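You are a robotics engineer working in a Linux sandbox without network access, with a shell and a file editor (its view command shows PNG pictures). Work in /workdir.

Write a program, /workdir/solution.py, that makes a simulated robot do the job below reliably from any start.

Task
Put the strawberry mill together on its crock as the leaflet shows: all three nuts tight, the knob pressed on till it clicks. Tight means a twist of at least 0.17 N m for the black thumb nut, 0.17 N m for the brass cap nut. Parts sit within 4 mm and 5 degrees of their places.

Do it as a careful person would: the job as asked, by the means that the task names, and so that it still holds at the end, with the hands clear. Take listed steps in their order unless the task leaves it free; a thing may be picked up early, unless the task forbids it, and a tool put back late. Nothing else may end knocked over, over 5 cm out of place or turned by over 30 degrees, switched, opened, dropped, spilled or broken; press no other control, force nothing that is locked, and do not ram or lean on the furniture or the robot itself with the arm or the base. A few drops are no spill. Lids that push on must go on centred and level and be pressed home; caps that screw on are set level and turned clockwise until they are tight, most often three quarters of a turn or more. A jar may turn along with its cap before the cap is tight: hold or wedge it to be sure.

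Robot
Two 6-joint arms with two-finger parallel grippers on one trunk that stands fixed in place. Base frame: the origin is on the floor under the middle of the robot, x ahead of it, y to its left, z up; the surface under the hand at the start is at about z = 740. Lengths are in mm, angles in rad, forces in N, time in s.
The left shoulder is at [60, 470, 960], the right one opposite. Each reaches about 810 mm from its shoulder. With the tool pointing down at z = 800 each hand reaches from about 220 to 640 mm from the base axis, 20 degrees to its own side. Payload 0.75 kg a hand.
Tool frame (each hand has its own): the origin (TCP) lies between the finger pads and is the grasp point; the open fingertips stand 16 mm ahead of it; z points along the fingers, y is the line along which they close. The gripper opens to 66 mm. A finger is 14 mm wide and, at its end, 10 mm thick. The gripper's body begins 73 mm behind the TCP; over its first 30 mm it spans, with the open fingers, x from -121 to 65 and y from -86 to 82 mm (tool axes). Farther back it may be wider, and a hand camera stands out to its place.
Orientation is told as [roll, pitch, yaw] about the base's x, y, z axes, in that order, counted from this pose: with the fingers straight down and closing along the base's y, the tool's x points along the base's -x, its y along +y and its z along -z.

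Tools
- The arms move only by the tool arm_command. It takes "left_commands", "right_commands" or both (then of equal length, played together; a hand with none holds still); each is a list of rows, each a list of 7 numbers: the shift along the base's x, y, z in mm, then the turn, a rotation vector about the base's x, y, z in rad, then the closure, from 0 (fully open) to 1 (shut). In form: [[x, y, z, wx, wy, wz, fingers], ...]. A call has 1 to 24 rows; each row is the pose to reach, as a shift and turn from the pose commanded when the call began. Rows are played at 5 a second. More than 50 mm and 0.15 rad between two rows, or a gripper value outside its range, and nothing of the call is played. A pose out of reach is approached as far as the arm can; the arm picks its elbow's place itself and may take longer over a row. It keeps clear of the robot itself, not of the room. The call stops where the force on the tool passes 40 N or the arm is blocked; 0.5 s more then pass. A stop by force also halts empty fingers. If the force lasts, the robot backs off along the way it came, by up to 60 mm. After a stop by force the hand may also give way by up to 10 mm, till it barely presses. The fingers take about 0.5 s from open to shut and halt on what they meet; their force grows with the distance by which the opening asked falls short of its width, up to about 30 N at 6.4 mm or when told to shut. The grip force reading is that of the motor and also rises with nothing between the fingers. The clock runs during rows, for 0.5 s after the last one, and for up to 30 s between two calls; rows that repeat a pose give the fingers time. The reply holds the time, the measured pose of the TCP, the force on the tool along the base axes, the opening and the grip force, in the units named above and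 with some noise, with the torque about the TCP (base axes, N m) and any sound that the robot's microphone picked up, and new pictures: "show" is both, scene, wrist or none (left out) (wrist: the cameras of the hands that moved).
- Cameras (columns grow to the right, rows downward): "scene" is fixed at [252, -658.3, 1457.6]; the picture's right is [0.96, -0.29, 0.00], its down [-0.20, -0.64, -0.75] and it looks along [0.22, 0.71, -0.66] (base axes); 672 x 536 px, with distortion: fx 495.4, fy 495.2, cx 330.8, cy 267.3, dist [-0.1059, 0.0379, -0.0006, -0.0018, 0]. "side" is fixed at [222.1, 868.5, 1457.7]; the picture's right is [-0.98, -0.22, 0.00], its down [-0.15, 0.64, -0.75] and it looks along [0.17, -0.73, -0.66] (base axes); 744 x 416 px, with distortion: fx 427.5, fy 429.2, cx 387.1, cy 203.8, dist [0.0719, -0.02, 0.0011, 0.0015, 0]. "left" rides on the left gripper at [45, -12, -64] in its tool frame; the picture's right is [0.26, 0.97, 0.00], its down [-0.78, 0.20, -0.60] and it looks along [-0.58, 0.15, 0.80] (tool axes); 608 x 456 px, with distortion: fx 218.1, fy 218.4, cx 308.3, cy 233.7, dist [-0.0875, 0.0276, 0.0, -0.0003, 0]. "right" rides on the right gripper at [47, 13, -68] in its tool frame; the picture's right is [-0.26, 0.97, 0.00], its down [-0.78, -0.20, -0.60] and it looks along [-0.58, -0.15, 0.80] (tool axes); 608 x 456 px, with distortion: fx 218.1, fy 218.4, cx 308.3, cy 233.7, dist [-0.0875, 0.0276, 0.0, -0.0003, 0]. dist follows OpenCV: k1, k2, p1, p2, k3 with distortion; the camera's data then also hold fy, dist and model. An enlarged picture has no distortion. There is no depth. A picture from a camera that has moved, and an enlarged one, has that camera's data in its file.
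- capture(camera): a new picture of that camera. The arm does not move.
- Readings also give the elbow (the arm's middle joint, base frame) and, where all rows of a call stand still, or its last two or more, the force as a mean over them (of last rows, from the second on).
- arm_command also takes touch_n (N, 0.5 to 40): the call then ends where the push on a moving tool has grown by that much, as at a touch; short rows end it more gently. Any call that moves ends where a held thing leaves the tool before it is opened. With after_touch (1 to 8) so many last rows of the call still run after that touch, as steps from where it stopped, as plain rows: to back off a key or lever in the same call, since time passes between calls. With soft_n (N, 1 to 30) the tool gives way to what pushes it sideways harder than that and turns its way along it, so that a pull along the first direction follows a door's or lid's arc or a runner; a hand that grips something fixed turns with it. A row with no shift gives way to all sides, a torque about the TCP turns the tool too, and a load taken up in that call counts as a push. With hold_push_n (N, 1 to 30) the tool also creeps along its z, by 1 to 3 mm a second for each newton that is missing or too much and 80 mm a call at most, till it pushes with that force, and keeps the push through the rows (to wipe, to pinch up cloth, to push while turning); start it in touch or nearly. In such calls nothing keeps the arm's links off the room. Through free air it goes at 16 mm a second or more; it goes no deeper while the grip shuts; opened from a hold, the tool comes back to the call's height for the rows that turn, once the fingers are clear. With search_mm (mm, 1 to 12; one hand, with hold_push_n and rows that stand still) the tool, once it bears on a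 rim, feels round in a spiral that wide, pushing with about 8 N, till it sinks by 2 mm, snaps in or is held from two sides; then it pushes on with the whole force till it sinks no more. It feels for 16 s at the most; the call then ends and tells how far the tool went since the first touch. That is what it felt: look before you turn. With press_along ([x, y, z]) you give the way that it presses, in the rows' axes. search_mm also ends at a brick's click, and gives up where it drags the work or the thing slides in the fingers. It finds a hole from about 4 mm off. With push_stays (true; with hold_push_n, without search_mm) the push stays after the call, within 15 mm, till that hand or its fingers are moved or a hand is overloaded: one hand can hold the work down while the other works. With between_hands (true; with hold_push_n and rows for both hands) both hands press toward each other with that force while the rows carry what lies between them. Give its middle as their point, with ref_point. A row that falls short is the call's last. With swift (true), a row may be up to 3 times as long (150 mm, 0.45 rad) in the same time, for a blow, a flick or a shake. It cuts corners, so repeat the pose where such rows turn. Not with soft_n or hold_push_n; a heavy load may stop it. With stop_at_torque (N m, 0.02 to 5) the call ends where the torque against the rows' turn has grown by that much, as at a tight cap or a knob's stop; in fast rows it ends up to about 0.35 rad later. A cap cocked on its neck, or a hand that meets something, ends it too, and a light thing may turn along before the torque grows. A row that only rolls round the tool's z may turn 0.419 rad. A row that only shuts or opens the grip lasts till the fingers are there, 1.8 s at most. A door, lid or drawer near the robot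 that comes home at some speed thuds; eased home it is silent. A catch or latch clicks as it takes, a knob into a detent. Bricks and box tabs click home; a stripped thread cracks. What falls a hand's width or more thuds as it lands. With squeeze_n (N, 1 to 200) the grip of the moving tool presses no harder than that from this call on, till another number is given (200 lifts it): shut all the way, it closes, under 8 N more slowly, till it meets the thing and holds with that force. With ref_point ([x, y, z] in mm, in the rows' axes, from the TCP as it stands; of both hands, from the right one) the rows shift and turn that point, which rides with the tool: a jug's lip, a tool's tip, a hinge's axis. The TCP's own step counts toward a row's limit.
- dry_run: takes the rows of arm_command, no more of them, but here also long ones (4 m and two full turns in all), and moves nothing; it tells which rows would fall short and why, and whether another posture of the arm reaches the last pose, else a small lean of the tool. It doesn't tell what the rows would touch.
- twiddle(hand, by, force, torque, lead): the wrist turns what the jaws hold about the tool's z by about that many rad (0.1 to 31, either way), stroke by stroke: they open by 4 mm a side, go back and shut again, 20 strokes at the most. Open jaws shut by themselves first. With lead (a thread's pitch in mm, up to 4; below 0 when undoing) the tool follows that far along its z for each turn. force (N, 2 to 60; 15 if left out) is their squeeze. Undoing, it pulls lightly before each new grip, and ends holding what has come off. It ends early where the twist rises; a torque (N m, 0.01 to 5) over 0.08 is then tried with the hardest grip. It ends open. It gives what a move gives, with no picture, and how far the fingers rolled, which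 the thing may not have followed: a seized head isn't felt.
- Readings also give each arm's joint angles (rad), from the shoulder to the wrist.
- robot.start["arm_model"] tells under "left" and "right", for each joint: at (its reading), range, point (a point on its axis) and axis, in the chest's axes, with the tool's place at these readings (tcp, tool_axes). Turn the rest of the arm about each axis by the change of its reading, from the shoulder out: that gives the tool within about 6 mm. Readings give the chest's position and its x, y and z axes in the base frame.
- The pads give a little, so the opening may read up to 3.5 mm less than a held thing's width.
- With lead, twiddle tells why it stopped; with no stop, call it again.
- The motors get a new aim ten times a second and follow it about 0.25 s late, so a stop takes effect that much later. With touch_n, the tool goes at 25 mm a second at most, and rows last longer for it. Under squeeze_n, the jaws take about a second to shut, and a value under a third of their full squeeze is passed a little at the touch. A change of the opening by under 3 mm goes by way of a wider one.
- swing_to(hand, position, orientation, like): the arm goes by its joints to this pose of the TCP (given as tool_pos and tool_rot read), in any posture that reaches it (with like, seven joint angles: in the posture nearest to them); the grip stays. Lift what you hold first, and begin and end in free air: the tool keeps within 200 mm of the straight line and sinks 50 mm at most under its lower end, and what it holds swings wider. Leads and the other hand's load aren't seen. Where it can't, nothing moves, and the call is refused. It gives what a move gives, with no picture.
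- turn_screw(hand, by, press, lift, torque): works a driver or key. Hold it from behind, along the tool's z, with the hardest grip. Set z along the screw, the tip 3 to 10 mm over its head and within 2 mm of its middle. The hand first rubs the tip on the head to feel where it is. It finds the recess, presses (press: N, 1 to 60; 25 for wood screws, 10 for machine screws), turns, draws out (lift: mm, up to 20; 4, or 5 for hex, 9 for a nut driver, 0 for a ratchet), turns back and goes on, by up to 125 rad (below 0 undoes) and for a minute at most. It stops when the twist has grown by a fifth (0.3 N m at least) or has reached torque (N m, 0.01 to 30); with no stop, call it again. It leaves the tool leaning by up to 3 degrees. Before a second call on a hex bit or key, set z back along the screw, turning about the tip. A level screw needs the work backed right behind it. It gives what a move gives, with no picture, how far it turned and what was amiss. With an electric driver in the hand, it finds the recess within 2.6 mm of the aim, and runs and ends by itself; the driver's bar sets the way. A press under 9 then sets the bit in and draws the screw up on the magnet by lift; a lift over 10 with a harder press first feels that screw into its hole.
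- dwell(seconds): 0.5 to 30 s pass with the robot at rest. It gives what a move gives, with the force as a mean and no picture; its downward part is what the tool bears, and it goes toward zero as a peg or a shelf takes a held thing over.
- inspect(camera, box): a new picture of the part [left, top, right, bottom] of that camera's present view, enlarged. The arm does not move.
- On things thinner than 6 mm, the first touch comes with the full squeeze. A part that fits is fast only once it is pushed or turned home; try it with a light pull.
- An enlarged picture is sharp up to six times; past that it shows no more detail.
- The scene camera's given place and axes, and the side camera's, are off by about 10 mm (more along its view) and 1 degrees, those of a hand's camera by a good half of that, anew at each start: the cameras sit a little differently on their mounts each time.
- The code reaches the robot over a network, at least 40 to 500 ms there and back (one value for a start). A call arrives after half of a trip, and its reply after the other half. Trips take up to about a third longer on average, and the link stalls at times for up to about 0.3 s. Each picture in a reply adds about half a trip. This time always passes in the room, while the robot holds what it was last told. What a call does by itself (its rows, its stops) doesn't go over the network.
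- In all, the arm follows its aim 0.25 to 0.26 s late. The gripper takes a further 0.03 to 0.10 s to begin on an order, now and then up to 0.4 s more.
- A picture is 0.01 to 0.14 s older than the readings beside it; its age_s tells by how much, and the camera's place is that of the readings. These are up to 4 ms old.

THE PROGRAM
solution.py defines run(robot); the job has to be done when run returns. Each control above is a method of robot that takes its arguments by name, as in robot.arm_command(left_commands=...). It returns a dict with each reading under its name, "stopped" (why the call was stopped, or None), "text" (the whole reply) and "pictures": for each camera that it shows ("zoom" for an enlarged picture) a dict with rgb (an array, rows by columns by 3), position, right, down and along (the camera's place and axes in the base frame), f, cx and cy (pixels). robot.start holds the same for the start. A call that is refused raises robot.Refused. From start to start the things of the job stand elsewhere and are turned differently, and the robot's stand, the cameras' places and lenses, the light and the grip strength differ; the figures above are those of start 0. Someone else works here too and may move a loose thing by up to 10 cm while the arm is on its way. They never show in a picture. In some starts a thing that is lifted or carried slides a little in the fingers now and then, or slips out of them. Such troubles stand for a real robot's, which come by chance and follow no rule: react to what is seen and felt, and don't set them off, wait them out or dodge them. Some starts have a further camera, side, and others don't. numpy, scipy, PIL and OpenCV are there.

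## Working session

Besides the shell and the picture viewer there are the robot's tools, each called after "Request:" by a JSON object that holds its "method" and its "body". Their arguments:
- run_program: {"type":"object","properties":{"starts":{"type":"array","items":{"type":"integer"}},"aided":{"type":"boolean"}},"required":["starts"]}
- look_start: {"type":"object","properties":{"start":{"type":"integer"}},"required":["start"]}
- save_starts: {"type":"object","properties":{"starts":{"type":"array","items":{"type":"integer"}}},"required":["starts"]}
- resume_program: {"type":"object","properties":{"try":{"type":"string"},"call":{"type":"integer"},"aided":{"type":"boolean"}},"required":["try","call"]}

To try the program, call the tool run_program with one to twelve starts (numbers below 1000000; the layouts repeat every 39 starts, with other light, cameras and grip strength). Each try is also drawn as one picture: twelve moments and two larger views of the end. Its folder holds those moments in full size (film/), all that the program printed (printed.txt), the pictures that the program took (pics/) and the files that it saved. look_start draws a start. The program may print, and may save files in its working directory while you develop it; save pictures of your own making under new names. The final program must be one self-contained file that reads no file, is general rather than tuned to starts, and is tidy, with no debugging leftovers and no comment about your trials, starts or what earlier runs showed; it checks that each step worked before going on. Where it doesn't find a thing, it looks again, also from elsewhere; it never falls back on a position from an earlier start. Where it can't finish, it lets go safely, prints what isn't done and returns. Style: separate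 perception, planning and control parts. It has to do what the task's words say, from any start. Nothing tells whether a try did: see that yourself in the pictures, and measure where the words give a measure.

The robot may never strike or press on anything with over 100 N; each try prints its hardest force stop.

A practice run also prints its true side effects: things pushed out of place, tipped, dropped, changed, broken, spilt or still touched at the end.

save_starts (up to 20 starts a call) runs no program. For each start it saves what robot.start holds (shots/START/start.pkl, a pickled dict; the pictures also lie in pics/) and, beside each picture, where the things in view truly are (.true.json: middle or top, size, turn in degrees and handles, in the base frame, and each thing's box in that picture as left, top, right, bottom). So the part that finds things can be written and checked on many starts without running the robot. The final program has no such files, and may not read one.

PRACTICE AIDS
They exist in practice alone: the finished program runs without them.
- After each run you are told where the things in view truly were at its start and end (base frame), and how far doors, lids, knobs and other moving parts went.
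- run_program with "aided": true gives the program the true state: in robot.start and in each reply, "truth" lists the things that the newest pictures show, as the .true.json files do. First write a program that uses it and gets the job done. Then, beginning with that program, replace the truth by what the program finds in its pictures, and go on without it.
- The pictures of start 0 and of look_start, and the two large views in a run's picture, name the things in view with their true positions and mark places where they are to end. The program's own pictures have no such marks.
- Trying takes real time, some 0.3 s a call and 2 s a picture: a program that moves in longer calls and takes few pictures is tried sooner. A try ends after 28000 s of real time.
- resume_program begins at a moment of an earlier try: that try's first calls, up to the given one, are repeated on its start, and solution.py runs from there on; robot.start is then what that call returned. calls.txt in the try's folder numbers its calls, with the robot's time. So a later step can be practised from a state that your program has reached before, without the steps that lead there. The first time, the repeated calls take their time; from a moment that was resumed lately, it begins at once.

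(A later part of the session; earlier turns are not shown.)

```bash
cd /workdir; cat src/70_scout.py src/80_fitting.py
```

```text
# =============================================================================
# Finding things
# =============================================================================

# Where a hand stops to survey the table: reach from its shoulder, turn towards the middle and lean, in degrees.
SURVEYS = (((300, 0, -10), (530, 15, 0), (530, 42, 0), (400, 45, -10), (300, 22, -10)),
           ((260, -20, -20), (500, -8, 10), (570, 25, 20), (560, 52, 20), (430, 62, -5), (380, 30, -15)))
# The things that the arms are calibrated on: their heights, and views as distance, lean, sway and roll.
CROCK_VIEWS = ((150, 10, 0, 0), (110, 25, 0, 70))
TRAY_VIEWS = ((190, 0, 0, 0), (150, 30, 0, 0), (130, 15, 15, 80), (130, 15, -15, -80), (120, 15, 0, 150))
LANDMARKS = dict(crock=(TABLE, CROCK_VIEWS), hopper=(TABLE + TRAY_FLOOR, TRAY_VIEWS), bar=(TABLE + 16, TRAY_VIEWS))


class Scout(Workshop):
    """Calibrates the arms and keeps the world's picture true."""

    def __init__(self, robot):
        super().__init__(robot)
        self.pictures = []      # the latest survey
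        self.calibrated = False

    def survey(self, stations):
        self.pictures = []
        for arm in self.arms:
            self.park(self.other(arm))
            arm.set_gap(FULL_GAP)
            for reach, inward, lean in stations:
                way = -np.sign(arm.shoulder[1]) * inward * DEG
                station = pose((*(arm.shoulder + reach * heading(way))[:2], TABLE + 270), pointing(way, lean * DEG))
                if self.planner.route(arm, station):
                    self.travel(arm, station)
                    self.pictures.append(arm.photograph())

    def top_view(self, pictures):
        for picture in pictures:
            arm = self.arms[picture.side == 'right']
            picture.frame, picture.free = arm.calibration.tool(picture.joints) @ arm.calibration.mount, arm.clear_view
        return TopView(pictures)

    def usable(self, arm):
        """The survey's pictures that suit an arm: till both are calibrated, only its own."""
        return [p for p in self.pictures if self.calibrated or p.side == arm.side]

    def map_fixtures(self, pictures):
        view = self.top_view(pictures)
        self.world.table = view.table()
        if self.calibrated or 'leaflet' not in self.world.things:
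            self.world.put('leaflet', view.leaflet(self.world.others('leaflet')))
        for name, frame in view.trays().items() if self.calibrated else ():
            self.world.put(name, frame)

    def view_from(self, arm, point, distance, lean=0, sway=0, roll=0):
        """Move a hand to where its camera sees a point; False if it can't."""
        tool = self.planner.viewpoint(arm, point, distance, lean * DEG, sway * DEG, roll * DEG)
        if tool is None or self.planner.route(arm, tool) is None:
            return False
        self.travel(arm, tool)
        return True

    def examine(self, arm, name, place):
        """Look closely at a place for a part.  If it is there, note its pose and give the fit."""
        world, shape = self.world, SHAPES[name]
        names = [n for n in self.mill if n in world.things] if name == 'crock' else []
        rest = dict(crock=0, bar=8, crank=6).get(name, 0)
        height = world.support(place) + rest if self.calibrated else LANDMARKS[name][0]
        guess = pose((*(place - shape.middle)[:2], height))
        if not self.view_from(arm, carry(guess, shape.middle), 170 if name in LANDMARKS else 130, 10 * (name == 'crock')):
            return None
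        doubt = Doubt(20, 10, dict(crank=40, bar=8, hopper=8).get(name, 3) * DEG, np.pi)
        if name in LANDMARKS:
            doubt = Doubt(35, 10, doubt.tilt, np.pi) if self.calibrated else Doubt(50, 20, 7 * DEG, np.pi)
        bodies = [Body(shape, guess)]
        if len(names) > 1:
            move = guess @ inverse(world.frame('crock'))
            bodies = [world.things[n].moved(move) for n in names if n in ('hopper', 'sieve', 'bar')]
        fit = self.sight(arm, bodies, doubt, [] if names else self.in_view(arm))
        fit.frame = fit.move @ guess
        taken = [b for n, b in world.things.items() if n not in (name, *names) and n.split()[-1] in LOOKS]
        if fit.score < GOOD_FIT - 0.08 * (name in LANDMARKS) or any(norm(b.middle - carry(fit.frame, shape.middle)) < 18 for b in taken):
            return None
        frame = levelled(name, fit.frame)
        if names:
            old = world.frame('crock')
            yaw = yaw_of(old) + wrap(yaw_of(frame) - yaw_of(old), np.pi)
            world.move(names, standing(*frame[:2, 3], TABLE, yaw) @ inverse(old))
        else:
            world.put(name, frame)
        return fit

    def searches(self, name, arm):
        """Sets of pictures to search for a part, each with the number of places worth a closer look."""
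        near = self.missing.get(name)
        if near is None:
            yield self.usable(arm), 1 if self.calibrated else 3
            near = self.missing.get(name)
        if near is not None:
            arm, pictures = arm or self.planner.nearest(near), []
            arm.set_gap(FULL_GAP)
            for along in (-70, 50):
                point = np.array([*near[:2], TABLE + 60 * (name == 'crock')]) + along * heading(bearing(near - arm.shoulder))
                if self.view_from(arm, point, 220):
                    pictures.append(arm.photograph())
            yield pictures, 2
        for stations in SURVEYS[::-1]:
            self.survey(stations)
            yield self.usable(arm), 4

    def find(self, name, arm=None, rounds=4):
        """Search for a part: on the map, round its last place, then in new surveys.  Give the fit, or None."""
        world = self.world
        skipped = self.mill if name == 'crock' else [name]
        if name != 'crock':
            world.things.pop(name, None)
        look, lift = ('hopper', 60) if name == 'crock' and len(self.mill) > 1 else (name, 0)
        for pictures, count in itertools.islice(self.searches(name, arm), rounds):
            known = [body for other, body in world.things.items() if other not in skipped and 'tray' not in other]
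            for place in self.top_view(pictures).candidates(look, known, world.table, lift)[:count] if pictures else ():
                fit = self.examine(arm or self.planner.nearest(place), name, place)
                if fit:
                    self.missing.pop(name, None)
                    return fit
                self.missing.setdefault(name, place)
        return None

    def calibrate(self):
        """Learn the arms' errors from views of the crock and of the large part on each arm's tray."""
        sightings, labels = [], {}
        for arm, own in zip(self.arms, ('hopper', 'bar')):
            pictures = self.usable(arm)
            arm.clear_view = cv2.dilate(finger_mask(pictures), np.ones((15, 15), np.uint8)) == 0
            if not find_mount(arm.calibration, pictures, arm.gap):
                print(f'The {arm.side} camera does not show its fingers clearly.')
            self.map_fixtures(pictures)
            for name in ('crock', own):
                height, views = LANDMARKS[name]
                for distance, lean, sway, roll in views:
                    roll *= np.sign(arm.shoulder[1]) if name == 'crock' else 1
                    fit = None
                    if name in labels:
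                        if not self.view_from(arm, self.world.things[name].middle, distance, lean, sway, roll):
                            continue
                        known = sum(s.calibration is arm.calibration for s in sightings) > 3
                        doubt = Doubt(20, 10, 3 * DEG, 4 * DEG) if known else Doubt(45, 20, 7 * DEG, 9 * DEG)
                        fit = self.sight(arm, [self.world.things[name]], doubt)
                        fit.frame = fit.move @ self.world.frame(name)
                        if fit.score < GOOD_FIT - 0.1:
                            self.missing[name], fit = self.world.frame(name)[:3, 3], None
                    if fit is None:
                        fit = self.find(name, arm)
                        if fit is None:
                            raise Setback(f'the {name} is not to be found')
                        if name not in labels or norm(fit.frame[:2, 3] - places[labels[name]][:2, 3]) > 50:
                            labels[name] = (name, len(sightings))
                    sightings.append(Sighting(arm.calibration, labels[name], height, fit.frame, fit))
                    places = adjust(sightings)
                    for seen, label in labels.items():
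                        self.world.put(seen, places[label])
            self.park(arm)
        self.calibrated = True
        log('misfits', [round(s.misfit) for s in sightings], labels)  #dev

    def explore(self):
        """Calibrate the arms and find the fixtures and the parts, the plainest ones first."""
        if not self.calibrated:
            self.survey(SURVEYS[0])
            self.calibrate()
        self.map_fixtures(self.pictures)
        for name in ('sieve', 'paddle', 'knob', 'cap', 'nut', 'second nut', 'crank'):
            if name not in self.world.things:
                self.find(name, rounds=3)


# =============================================================================
# Putting parts on the mill
# =============================================================================

class Seat:
    """Where a part belongs, and how it gets there."""

    def __init__(self, base, offset, turns, rise, align, play, force, slack):
        self.base, self.offset = base, offset   # the part that it sits on, and its place on that part
        self.turns = turns                      # in how many turns it fits
        self.rise, self.align = rise, align     # the heights at which it arrives and at which it is lined up
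        self.play = play                        # how far off it may be and still go in
        self.force, self.slack = force, slack   # the push that takes it home, and how high it may then stand


SEATS = {'hopper': Seat('crock', (0, 0, 60), 2, 60, 10, 1.5, 3, 3.0),
         'sieve': Seat('hopper', (0, 0, 3), 24, 62, 8, 1.5, 3, 3.0),
         'paddle': Seat('sieve', (0, 0, 3), 24, 62, 21, 1.3, 3, 3.5),
         'bar': Seat('hopper', (0, 0, 48.6), 2, 36, 25, 0.9, 8, 3.0),
         'nut': Seat('hopper', (STUD_X, 0, 54.6), 24, 45, 11, 1.0, 3, 6.0),
         'second nut': Seat('hopper', (-STUD_X, 0, 54.6), 24, 45, 11, 1.0, 3, 6.0),
         'crank': Seat('paddle', (0, 0, 52), 6, 28, 11, 0.6, 2, 3.0),
         'cap': Seat('paddle', (0, 0, 60), 24, 42, 11, 1.0, 3, 6.0),
         'knob': Seat('crank', (CRANK_ARM, 0, 8), 24, 62, 22, 1.0, 3, 14.0)}
SCREWS = ('nut', 'second nut', 'cap')
# Where to try in turn to get a part in, in units of its play; before some tries the hand looks anew.
PECKS = [size * heading(k * 144 * DEG + size) for k, size in enumerate([0] * 3 + [1] * 5 + [0] + [1.7] * 5)]
NEW_LOOKS = (0, 2, 8)
ROLL_LIMIT = 2.8
BINDING = 0.22          # the rise in torque at which a turn stops, in N m


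class Fitter(Scout):
    """Fetches parts and sets them in their places."""

    def seats(self, name):
        seat = SEATS[name]
        base = self.world.frame(seat.base)
        return [base @ standing(*seat.offset, 2 * np.pi * k / seat.turns) for k in range(seat.turns)]

    def seat_for(self, name, frame):
        """Of the part's seats, the one that is turned most like a pose."""
        best = max(self.seats(name), key=lambda seat: seat[:3, 0] @ frame[:3, 0])
        return best @ standing(0, 0, 0, yaw_of(inverse(best) @ frame)) if SEATS[name].turns > 6 else best

    def arrange(self, steps):
        """Drag the crock to where an upright hand reaches all its threads."""
        for _ in range(4):
            plan = self.planner.workplace(steps, self.mill)
            if plan is None:
                return
            goal, in_the_way = plan
            way = np.linspace(self.world.frame('crock')[:3, 3], goal[:3, 3], 10)
            for name in in_the_way:
                transfer = self.planner.aside(name, self.planner.nearest(goal[:3, 3]), way)
                if transfer:
                    self.shift(transfer)
            hold = self.planner.drag(goal, self.mill)
            if hold is None:
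                raise Setback('the crock cannot be taken by an ear')
            self.drag(hold)

    def fetch(self, name):
        """Bring a part over its seat; give the last transfer."""
        seat = SEATS[name]
        for _ in range(4):
            seats = self.seats(name)
            transfer = self.planner.next_leg(name, seats, seat.rise, name in UPRIGHT)
            if transfer is None:
                break
            if any(transfer.goal is goal for goal in seats):
                log('fetch', name, transfer.arm.side, transfer.cost, transfer.grasp.lean / DEG, transfer.pick.opening, transfer.place.opening)  #dev
                self.pick(transfer)
                self.travel(transfer.arm, shifted(transfer.goal, seat.rise * UP) @ inverse(transfer.arm.grip))
                return transfer
            self.shift(transfer)
        raise Setback(f'no hand can bring the {name} to the mill')

    def sight_point(self, arm, body, point, doubt, blockers):
        """Where a point of a body truly is, from two pictures taken with the hand rolled round."""
        information, push = np.diag(np.array([8, 8, 1.5]) ** -2.0), np.zeros(3)
        for roll in (-0.3, ROLL_LIMIT):
            arm.roll_to(roll)
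            fit = self.sight(arm, [body], doubt, [Body(SHAPES[arm.held], arm.load), *blockers])
            if fit.score > 0.35:
                found = carry(fit.move, point)
                ray = unit(found - fit.picture.eye)
                across = (np.eye(3) - np.outer(ray, ray)) / 0.25 ** 2
                information, push = information + across, push + across @ (found - point)
        if not push.any():
            raise Setback(f'the place for the {arm.held} is not to be seen')
        log('sighted', np.linalg.solve(information, push))  #dev
        return point + np.linalg.solve(information, push)

    def look_at_paddle(self, arm):
        """See how the paddle is turned, and where its shaft stands."""
        doubt = Doubt(4, 2, 0.4 * DEG, 12 * DEG)
        fit = self.sight(arm, [self.world.things['paddle']], doubt, self.in_view(arm, 'paddle'))
        if fit.score > POOR_FIT:
            self.world.move(['paddle'], fit.move)

    def line_up_on_pin(self, arm, name, goal):
        """Hold a nut or the knob just over its pin; give the seat under the pin as it is seen."""
        things = self.world.things
        if name == 'knob':
            tip = carry(goal, (0, 0, 18))
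            seen = self.sight_point(arm, things['crank'], tip, Doubt(5, 2, 1 * DEG, 6 * DEG), [things['cap']])
        else:
            peg = Body(SHAPES['thread' if name == 'cap' else 'stud'], goal)
            tip, seen = peg.middle, self.sight_point(arm, peg, peg.middle, Doubt(5, 1), [])
        goal = standing(*(goal[:3, 3] + seen - tip), yaw_of(arm.load))
        self.check_grip(arm, SLIGHT_SLIDE)
        self.hover(arm, goal, SEATS[name].align + 1, 1)
        self.check_grip(arm, SLIGHT_SLIDE)
        if name in SCREWS and (norm(arm.grip[:2, 3]) > 2.5 or norm(arm.grip[:2, 2]) > 4.5 * DEG):
            raise Setback(f'the {name} sits askew in the fingers')
        return goal

    def line_up(self, arm, name):
        """Hold a part just over its seat; give the seat."""
        seat = SEATS[name]
        self.check_grip(arm, SLIDE)
        self.look_at_mill(arm, Doubt(10, 5, 1 * DEG, 3 * DEG))
        goal = self.seat_for(name, arm.load)
        self.hover(arm, goal, seat.rise, 2)
        if name in UPRIGHT:
            return self.line_up_on_pin(arm, name, goal)
        if name == 'crank':
            self.look_at_paddle(arm)
        self.hover(arm, self.seat_for(name, arm.load), seat.align + (8 if name == 'crank' else 4), 1)
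        self.check_grip(arm, SLIGHT_SLIDE)
        if name == 'crank':
            self.look_at_paddle(arm)
        else:
            self.glance_at_mill(arm)
        return self.seat_for(name, arm.load)

    def catches(self, arm, goal, height):
        """Give a nut its first turn; True if it has taken the thread."""
        arm.roll_to(-ROLL_LIMIT, stop_at_torque=BINDING)
        now = self.height(arm, goal)
        log('first turn', height, now, err(arm, goal))  #dev
        return now > 1 and (now < SEATS[arm.held].slack or height - now > 0.6)

    def insert(self, arm, name):
        """Get the held part into its place; give the seat."""
        seat, goal, height = SEATS[name], None, None
        for count, peck in enumerate(PECKS[::2] if name in SCREWS else PECKS):
            if count in NEW_LOOKS or name in SCREWS:
                if count:
                    arm.glide(shifted(arm.tool, (seat.rise - self.height(arm, goal)) * UP), step=12)
                goal, height = self.line_up(arm, name), seat.align
            aim = shifted(goal, seat.play * peck)
            self.hover(arm, aim, height, 0.5 if seat.play > 1 else 0.3)
            height = self.lower(arm, aim, seat.force, 4.0)
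            log('lowered', name, height)  #dev
            if self.catches(arm, goal, height) if name in SCREWS else height < seat.slack:
                return goal
            arm.ease()
            height += 3.5
        raise Setback(f'the {name} does not go in')

    def put_on(self, name):
        """Fetch a part and set it in its place; give the arm.  The fingers stay shut on a nut or the knob."""
        transfer = self.fetch(name)
        arm = transfer.arm
        goal = self.insert(arm, name)
        if name in UPRIGHT:
            self.world.put(name, arm.load)
            arm.held = None
        else:
            if name in ('sieve', 'paddle'):
                # They have more play than the bar's holes allow for, so they are let go in the very middle.
                arm.ease()
                self.hover(arm, goal, self.height(arm, goal) + 2.2, 0.3)
            self.release(arm, transfer.place.opening, goal)
            self.check_seated(arm, name)
        self.mill.append(name)
        return arm

    def offset_on_mill(self, arm, name):
        """Where a part is seen from here, in the frame of its seat; None if it is not seen."""
        world, base = self.world, 'hopper' if 'hopper' in self.mill else 'crock'
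        blockers = self.in_view(arm, base) + [world.things[name]]
        around = self.sight(arm, [world.things[base]], Doubt(8, 5, 1 * DEG, 5 * DEG), blockers)
        if around.score > POOR_FIT:
            world.move(self.mill + [name], around.move)
        goal = world.frame(name)
        if name == 'sieve':
            pin = Body(SHAPES['sieve pin'], goal @ pose((0, 0, 3)))
            fit = self.sight(arm, [pin], Doubt(5, 0.5), self.in_view(arm))
            fit.move = pose(carry(fit.move, pin.middle) - pin.middle)
        else:
            doubt = Doubt(6, 6, 5 * DEG, (30 if name in ('paddle', 'crank') else 4) * DEG)
            fit = self.sight(arm, [world.things[name]], doubt, self.in_view(arm), around.picture)
        off = inverse(goal) @ fit.move @ goal
        log('seated', name, around.score, fit.score, off[:3, 3], tilt_of(off) / DEG, yaw_of(off) / DEG, truths([name]))  #dev
        return off if fit.score > POOR_FIT else None

    def check_seated(self, arm, name):
        """Look whether a part sits as it should on the mill.  The crank hangs a little till its cap is on."""
        world, off = self.world, None
        if name in ('hopper', 'bar', 'crank'):
            arm.set_gap(FULL_GAP)
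        for distance, lean, roll in ((95, 5, 0), (110, 10, 70)):
            self.view_from(arm, carry(world.frame('crock'), (0, 0, 110)), distance, lean, roll=roll)
            off = self.offset_on_mill(arm, name)
            if (off is not None and norm(off[:2, 3]) < 3.8 and abs(off[2, 3]) < 4.5
                    and tilt_of(off) < (11 if name == 'crank' else 4) * DEG):
                shift = off[:2, 3] * (name in ('hopper', 'sieve'))
                world.put(name, world.frame(name) @ standing(*shift, 0, yaw_of(off) * (name != 'bar')))
                return
        if off is None:
            self.lose(name)
        world.put(name, world.frame(name) @ off)
        raise Setback(f'the {name} does not sit right')

    def find_on_mill(self, name):
        """Look for a part that was lost over its seat.  A nut or the knob that is on its pin joins the mill."""
        world, seat = self.world, self.seats(name)[0]
        arm = self.planner.nearest(seat[:3, 3])
        world.things.pop(name, None)
        arm.set_gap(FULL_GAP)
        if not self.view_from(arm, seat[:3, 3], 130, 5):
            return False
        self.look_at_mill(arm, Doubt(10, 5, 1 * DEG, 3 * DEG))
        guess = self.seats(name)[0] @ pose((0, 0, 6))
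        fit = self.sight(arm, [Body(SHAPES[name], guess)], Doubt(15, 10, 12 * DEG, np.pi), self.in_view(arm))
        if fit.score < GOOD_FIT:
            return False
        world.put(name, levelled(name, fit.move @ guess))
        off = (inverse(guess) @ world.frame(name))[:3, 3]
        if name in UPRIGHT and norm(off[:2]) < 3.5 and off[2] < SEATS[name].slack - 3:
            self.mill.append(name)
        del self.missing[name]
        return True
```

```bash
cd /workdir; cat src/85_fastening.py src/90_job.py dev/harness.py dev/main.py
```

```text
# =============================================================================
# Making parts fast
# =============================================================================

TIGHT = 0.26            # the twist that is aimed at, in N m
LEAST_TWIST = 0.19      # what will do where the fingers slip before that
NUT_OPENING = 39.0


class Fastener(Fitter):
    """Screws the nuts down and presses the knob on."""

    def over(self, arm, name, height):
        """The upright tool pose with the fingertips this high over a part's foot."""
        upright = turn_between(arm.tool[:3, 2], -UP) @ arm.tool[:3, :3]
        return pose(self.world.frame(name)[:3, 3] + (height + TIP) * UP, upright)

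    def above_seat(self, name):
        return self.world.frame(name)[2, 3] - self.seats(name)[0][2, 3]

    def reach_for(self, name):
        """Bring an open hand over a nut or the knob that is already on its pin; give the arm."""
        place = self.world.frame(name)[:3, 3]
        arm = self.planner.nearest(place)
        self.park(self.other(arm))
        arm.set_gap(NUT_OPENING)
        self.travel(arm, pose(place + 75 * UP, pointing(bearing(place - arm.shoulder), 0)))
        self.look_at_mill(arm, Doubt(14, 5, 1 * DEG, 6 * DEG))
        arm.settle(self.over(arm, name, 20 + 16 * (name == 'knob')), within=1.5, height=2)
        return arm

    def take(self, arm, name, roll):
        """Roll the open hand to an angle and shut it on a nut or the knob that is on its pin."""
        arm.roll_to(roll, fast=True)
        for doubt in (Doubt(6, 3, 1 * DEG), Doubt(18, 6, 1 * DEG)):
            fit = self.sight(arm, [self.world.things[name]], doubt)
            if fit.score > GOOD_FIT - 0.1:
                break
        else:
            self.mill.remove(name)
            self.lose(name)
        self.world.put(name, levelled(name, fit.move @ self.world.frame(name)))
        log('nut at', (self.world.frame(name)[:3, 3] - self.seats(name)[0][:3, 3]).round(1), [t[1:] for t in truths([name.split()[-1]]) if t[4][1] > 800])  #dev
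        arm.settle(self.over(arm, name, 12 if name == 'knob' else 6), within=1, height=1.5)
        arm.set_gap(0)
        if arm.gap < 17:
            raise Setback(f'the fingers missed the {name}')
        arm.follow([arm.joints], force=-3 * UP, free=False, step=8)

    def let_go(self, arm, name):
        arm.ease()
        arm.set_gap(NUT_OPENING)
        arm.glide(self.over(arm, name, 8))

    def stroke(self, arm, end, fast):
        """Turn a nut clockwise, as far as a roll angle; True if it got tight."""
        while arm.roll > end + 0.1:
            ran_free = arm.roll_to(end, fast=fast, stop_at_torque=BINDING)
            log('stroke', fast, ran_free, arm.roll, arm.twist, arm.reading('ft_torque')[2])  #dev
            if ran_free:
                return False
            fast, twists = False, []
            while arm.roll > end - 0.15 and len(twists) < 12 and (len(twists) < 3 or twists[-1] > 0.1):
                arm.roll_by(-0.03)
                twists.append(arm.twist)
                log('nudge', arm.roll, arm.twist, arm.reading('ft_torque')[2])  #dev
                if len(twists) > 1 and min(twists[-2:]) > TIGHT:
                    return True
            if len(twists) == 12 and np.median(twists[-6:]) > LEAST_TWIST:
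                return True
        return False

    def screw_down(self, arm, name, low=-ROLL_LIMIT, high=ROLL_LIMIT):
        """Turn a nut stroke by stroke till it is tight.  The hand starts and ends open round it."""
        for _ in range(int(70 / (high - low))):
            self.take(arm, name, high)
            tight = self.stroke(arm, low, fast=name != 'cap' and self.above_seat(name) > 2.8)
            self.let_go(arm, name)
            if tight and self.above_seat(name) > 4:
                raise Setback(f'the {name} binds high on its thread')
            if tight:
                return
        raise Setback(f'the {name} does not get tight')

    def look_at_crank(self, arm):
        """See which way the crank points; give how far it has turned since it was last seen."""
        world = self.world
        shaft = world.frame('cap')[:3, 3]
        crank = Body(SHAPES['crank'], standing(*shaft[:2], self.seats('crank')[0][2, 3], yaw_of(world.frame('crank'))))
        for roll in (ROLL_LIMIT, 0.5, -1.8):
            arm.roll_to(roll, fast=True)
            fit = self.sight(arm, [crank], Doubt(3, 2, 3 * DEG, np.pi, crank.frame[:3, 3]), [world.things['cap']])
            if fit.score > POOR_FIT:
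                turned = wrap(yaw_of(fit.move @ crank.frame) - yaw_of(world.frame('crank')))
                for name in ('paddle', 'crank'):
                    world.put(name, world.frame(name) @ standing(0, 0, 0, turned))
                log('crank', fit.score, yaw_of(world.frame('crank')) / DEG, truths(['crank', 'cap']))  #dev
                return turned
        raise Setback('the crank is not to be seen')

    def point_crank(self, arm, yaw, follows):
        """Turn the cap clockwise till the crank, which goes along once the cap is down, points a certain way."""
        for _ in range(16):
            follows = abs(self.look_at_crank(arm)) > 25 * DEG or follows
            need = (yaw_of(self.world.frame('crank')) - yaw) % (2 * np.pi)
            if follows and abs(wrap(need)) < 7 * DEG:
                return
            self.take(arm, 'cap', ROLL_LIMIT)
            end = max(arm.roll - need, -ROLL_LIMIT) if follows else -ROLL_LIMIT
            arm.roll_to(end, fast=not follows and self.above_seat('cap') > 2, stop_at_torque=BINDING)
            self.let_go(arm, 'cap')
        raise Setback('the crank does not turn along with its cap')

    def hold_crank(self, arm):
        """Take the crank's end from the side."""
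        crank, other = self.world.things['crank'], self.other(arm)
        joints = arm.calibration.joints_for(shifted(crank.frame @ CRANK_HOLD.tool @ pose((0, 0, -100)), 40 * UP))
        if joints is None:
            raise Setback('the other hand cannot reach the crank')
        arm.set_gap(50)
        arm.swing(arm.joints * (1, 1, 1, 0, 0, 1) - (0, 0, 0, 0, 0.4, 0))
        arm.follow([joints])
        for back, up, doubt in ((60, 22, Doubt(16, 10, 3 * DEG, 6 * DEG)), (25, 6, Doubt(5, 3, 1 * DEG, 3 * DEG))):
            arm.settle(shifted(crank.frame @ CRANK_HOLD.tool @ pose((0, 0, -back)), up * UP), within=2, height=2)
            fit = self.sight(arm, [crank], doubt, self.in_view(arm, 'crank') + fingers_at(other.tool, other.gap))
            if fit.score > POOR_FIT:
                crank = crank.moved(fit.move)
        arm.settle(crank.frame @ CRANK_HOLD.tool, within=2, height=1.5)
        arm.set_gap(0)
        log('holding', arm.gap)  #dev
        if abs(arm.gap - CRANK_HOLD.width) > 4:
            raise Setback('the other hand missed the crank')

    def tighten_cap(self, arm):
        """Screw the cap down while the other hand holds the crank; then turn the crank over the bar."""
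        holder = self.other(arm)
        yaw = self.planner.crank_turn(holder, self.world.frame('crank'))
        self.point_crank(arm, yaw, False)
        facing = wrap(arm.roll + yaw - bearing(arm.tool[:3, 0]))
        middle = np.clip(facing, -ROLL_LIMIT, ROLL_LIMIT)
        arm.roll_to(middle, fast=True)
        self.hold_crank(holder)
        self.screw_down(arm, 'cap', max(facing - 1.75, -ROLL_LIMIT), min(facing + 1.75, ROLL_LIMIT))
        arm.roll_to(middle, fast=True)
        self.withdraw(holder)
        bar = self.world.frame('bar')
        self.point_crank(arm, yaw_of(bar) + np.pi * (bar[:3, 0] @ (arm.shoulder - bar[:3, 3]) < 0), True)

    def press_knob(self, arm):
        """Push the knob, which is in the fingers, down its pin till it clicks."""
        over_pin = arm.tool
        for force in (6, 10, 14, 18, 22, 26, 30):
            if self.link.clicked:
                break
            arm.glide(pose((*over_pin[:2, 3], arm.tool[2, 3]), over_pin[:3, :3]), force=-force * UP, free=False, step=8)
            log('push', force, arm.tool[2, 3] - over_pin[2, 3], arm.reading('contact_force').round(), truths(['knob', 'crank']))  #dev
        self.world.move(['knob'], pose(arm.tool[:3, 3] - over_pin[:3, 3]))
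        if not self.link.clicked:
            raise Setback('the knob did not click')

    def fasten(self, arm, name):
        """Make a nut or the knob fast.  The hand is over it or, just after putting it on, shut on it."""
        if name == 'knob':
            if arm.closure < 1:
                self.take(arm, name, arm.roll)
            self.press_knob(arm)
        else:
            if arm.closure == 1:
                self.let_go(arm, name)
            if name == 'cap':
                self.tighten_cap(arm)
            else:
                self.screw_down(arm, name)
        self.withdraw(arm)


# =============================================================================
# The job
# =============================================================================

MOST_SETBACKS = 7       # for one step


class Assembly(Fastener):
    """The leaflet's steps in their order, and what to do when one goes wrong."""

    def __init__(self, robot):
        super().__init__(robot)
        self.undone = list(SEATS)
        self.explored = False

    def find_lost(self, name):
        """Search for all that is missing; the crock and the part for this step must turn up."""
        if 'crock' in self.missing and not self.find('crock'):
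            raise Setback('the crock is not to be found')
        if name in self.missing and norm((self.missing[name] - self.seats(name)[0][:3, 3])[:2]) < 50:
            self.find_on_mill(name)
        for other in [lost for lost in self.missing if lost != name]:
            self.find(other, rounds=1)
        if (name in self.missing or name not in self.world.things) and not self.find(name):
            raise Setback(f'the {name} is not to be found')

    def step(self, name):
        self.find_lost(name)
        if name in self.mill:
            arm = self.reach_for(name)
        else:
            crock = self.world.frame('crock')
            if name == 'hopper' or self.planner.awkwardness(crock[:2, 3], yaw_of(crock), [name]) > 3.5:
                self.arrange(self.undone)
            self.link.clicked = False
            arm = self.put_on(name)
        if name in UPRIGHT:
            self.fasten(arm, name)
        self.undone.remove(name)
        snapshot(self, name[:3])  #dev

    def make_safe(self):
        """Leave both hands empty and clear of the work."""
        for arm in sorted(self.arms, key=lambda arm: arm.joints[4] < 0):
            if arm.held == 'knob' and self.link.clicked:
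                self.world.put('knob', arm.load)
                self.mill.append('knob')
                arm.held = None
            if arm.held:
                self.put_away(arm)
            if not arm.held:
                self.withdraw(arm)

    def build(self):
        setbacks, troubled = collections.Counter(), False
        while self.undone and setbacks[self.undone[0]] < MOST_SETBACKS:
            name = self.undone[0]
            try:
                if troubled:
                    self.make_safe()
                if not self.explored:
                    self.explore()
                    self.explored = True
                    snapshot(self, 'map')  #dev
                self.step(name)
                troubled = False
            except Exception as setback:
                print(f'A setback on the way to the {name}: {setback}.')
                log('SETBACK', name, setback, '' if isinstance(setback, Setback) else traceback.format_exc())  #dev
                self.planner.shunned += [(name, arm, arm.tool) for arm in self.arms]
                setbacks[name] += 1
                troubled = True

    def stand_down(self):
        """Take the hands out of the way, and tell what is not done."""
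        if self.undone:
            print(f'The mill is not finished. Not in place or not fast: {", ".join(self.undone)}.')
                self.make_safe()
        for arm in self.arms:
            with contextlib.suppress(Setback):
                self.park(arm)


def run(robot):
    job = Assembly(robot)
    job.build()
    job.stand_down()


import pickle, traceback, os, sys, time
np.set_printoptions(linewidth=200,suppress=True,precision=2)
NAMES={'stoneware crock':'crock','mill hopper':'hopper','sieve disc':'sieve','mill paddle':'paddle','red bridge bar':'bar','mill crank':'crank','black thumb nut':'nut','brass cap nut':'cap','red crank knob':'knob','yellow hopper tray':'left tray','yellow crank tray':'right tray','mill leaflet':'leaflet'}
SIX=np.array([1,1,1,57.3,57.3,57.3])
def true_frame(t):
    F=standing(t['centre'][0],t['centre'][1],t['foot_top_z'][0],t['yaw']*DEG)
    if 'tray' in t['name']: return F@standing(0,0,0,np.pi/2)
    if 'leaflet' in t['name']: return F@standing(0,0,0,np.pi/2)@pose([-96,0,0])
    return F@pose([-26.7,0,0]) if t['name']=='mill crank' else F
LOG=open('log.txt','w')
def log(*a): print(f'[{REC.count()}]',*[(round(x,2) if isinstance(x,float) else x) for x in a],file=LOG,flush=True)
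class Recorder:
    def __init__(s,robot,offset=0):
        s._r=robot; s.start=robot.start; s.Refused=robot.Refused; s.log=[('start',{},s._strip(robot.start))]; s.offset=offset; s.truth=robot.start.get('truth',[])
    def count(s): return s.offset+len(s.log)-1
    def _strip(s,r):
        r=dict(r); r['pictures']={k:{a:b for a,b in p.items() if a!='rgb'} for k,p in r.get('pictures',{}).items()}
        return r
    def __getattr__(s,name):
        def f(**k):
            r=getattr(s._r,name)(**k); s.log.append((name,k,s._strip(r)))
            if r.get('truth'): s.truth=r['truth']
            if r.get('stopped'): log('STOPPED',name,r['stopped'])
            for l in r['text'].split('\n'):
                if 'sound' in l or 'heard' in l or 'click' in l or 'thud' in l: log('SOUND',l)
            return r
        return f
    def save(s): pickle.dump(s.log,open('rec.pkl','wb'))
def overlay(pic,bodies=(),blockers=(),text=''):
    im=(255*(pic.rgb[:,:,::-1]/255.)**0.75).astype(np.uint8)
    if len(bodies):
        P=visible_edges(pic,bodies,blockers,300)[:,:3]
        for u,v in np.round(pic.project(P)).astype(int): im[min(v,im.shape[0]-1),max(u-1,0):u+1]=(0,255,0)
    cv2.putText(im,text,(3,14),0,.5,(0,0,0),3); cv2.putText(im,text,(3,14),0,.5,(255,255,255),1)
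    return im
def shape_name(shape):
    return next((n for n,s in SHAPES.items() if s is shape),None) or ('finger',next(k for k,s in FINGERS.items() if s is shape))
_locate=locate
def locate(picture,bodies,blockers,doubt,**k):
    t=time.process_time(); fit=_locate(picture,bodies,blockers,doubt); names='+'.join(shape_name(b.shape) for b in bodies)
    d=difference(np.eye(4),fit.move,bodies[0].middle)*SIX
    log('locate',names,fit.score,fit.count,d.round(1),time.process_time()-t)
    tag=f'fit{REC.count():04d}_{names}'
    while os.path.exists(tag+'.jpg'): tag+='_'
    cv2.imwrite(tag+'.jpg',overlay(picture,[b.moved(fit.move) for b in bodies],blockers,f'{REC.count()} {names} {fit.score:.2f} {fit.count}'),[1,92])
    pickle.dump(dict(pic={k:v for k,v in vars(picture).items() if k not in('_tones','rgb')},png=cv2.imencode('.png',picture.rgb)[1].tobytes(),bodies=[(shape_name(b.shape),b.frame) for b in bodies],blockers=[(shape_name(b.shape),b.frame) for b in blockers],doubt=vars(doubt),move=fit.move,score=fit.score),open(tag+'.pkl','wb'))
    return fit
def snapshot(job,tag):
    if tag=='map': log('world',{n:b.middle.round().tolist() for n,b in job.world.things.items()})
    plain=lambda o,skip:{k:v for k,v in vars(o).items() if k not in skip}
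    pickle.dump(dict(call=REC.count(),start=FIRST,readings={k:v for k,v in job.link.readings.items() if k!='pictures'},
        job=plain(job,('link','arms','world','planner','pictures')),
        world=plain(job.world,('things',)),things={n:b.frame for n,b in job.world.things.items()},
        arms=[(plain(a,('link','chain','calibration','lens','friction')),plain(a.calibration,('chain',))) for a in job.arms],friction=[vars(a.friction) for a in job.arms]),open(f'ck_{tag}.pkl','wb'))
    log('checkpoint',tag,'t',job.link.readings.get('time'),'cpu',round(time.process_time()),'MB',__import__('resource').getrusage(0).ru_maxrss//1024,time.strftime('%H:%M'))
def resumed(robot): return len(robot.start.get('pictures',()))<3
def begin(robot,cls,resume=None):
    global REC,FIRST
    if resume is None and resumed(robot):
        import glob
        found=[]
        for f in sorted(glob.glob('/workdir/runs/*/ck_*.pkl'))[::-1]:
            if f.split('/')[3]<'032': break
            r=pickle.load(open(f,'rb'))['readings']
            found.append((round(sum(norm(np.subtract(r[k],robot.start[k])) for k in('left_tool_pos','right_tool_pos','left_finger_gap','right_finger_gap')),0),-os.path.getmtime(f),f))
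        d,_,f=min(found); resume=f.split('/')[3],f.split('ck_')[1][:-4]; print('resumed',resume,d)
    if resume is None:
        REC=Recorder(robot); FIRST={k:v for k,v in robot.start.items() if k!='pictures'}; FIRST['pictures']={k:{**p,'rgb':np.zeros_like(p['rgb'][:,:,:1])} for k,p in robot.start['pictures'].items() if k in('left','right')}
        return cls(REC)
    ck=pickle.load(open(f'/workdir/runs/{resume[0]}/ck_{resume[1]}.pkl','rb')); FIRST=ck['start']
    REC=Recorder(robot,ck['call']); now=robot.start; REC.start=FIRST; job=cls(REC)
    job.link.readings.update(ck['readings']); job.link.readings.update(now)
    vars(job).update(ck['job']); vars(job.world).update(ck['world'])
    for n,F in ck['things'].items(): job.world.put(n,F)
    for a,(d,c) in zip(job.arms,ck['arms']): vars(a).update(d); vars(a.calibration).update(c); a.take_readings()
    for a,f in zip(job.arms,ck.get('friction',())): vars(a.friction).update(f)
    return job
def truths(name=None):
    return [(NAMES[t['name']],t['centre'],t.get('yaw'),t.get('tilt'),t.get('foot_top_z')) for t in REC.truth if t['name'] in NAMES and (name is None or NAMES[t['name']] in name)]
def side_shot(camera='scene',point=None,half=60):
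    """a zoomed picture from a fixed camera, for the developer's eyes"""
    d=json.load(open(f'/workdir/start0/pics/000_{camera}.json')); d['rgb']=np.zeros((9,9,3)); px=Picture(d).project(np.array(point,float))
    r=REC.inspect(camera=camera,box=[int(px[0]-half),int(px[1]-half*.75),int(px[0]+half),int(px[1]+half*.75)])
    cv2.imwrite(f'fit{REC.count():04d}_{camera}.jpg',overlay(Picture(r['pictures']['zoom']),text=str(REC.count())))
def err(A,seat):
    F=A.tool@A.grip; return (difference(seat,F,seat[:3,3])*SIX).round(1)
MOVES=open('moves.txt','w'); _follow=Arm.follow
def follow(self,waypoints,**k):
    q=self.joints; l=self.friction.lead.copy(); r=_follow(self,waypoints,**k); f=lambda v:' '.join(f'{x*1000:6.1f}' for x in v)
    print(REC.count(),self.side[0],'F' if k.get('free',True) else 'c',len(waypoints),'want',f(waypoints[-1]-q),'| miss',f(self.joints-waypoints[-1]),'| lead',f(self.friction.lead),'| band',f(self.friction.band),file=MOVES,flush=True); return r
Arm.follow=follow
import json
def run(robot):
    try: main(robot)
    except Exception: print(REC.count(),traceback.format_exc().strip().split('\n')[-1][:200]); log(traceback.format_exc())
    finally: REC.save()
def main(robot):
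    job=begin(robot,Assembly)
    job.build(); job.stand_down()
    print('undone',job.undone,job.link.readings['time'])
```

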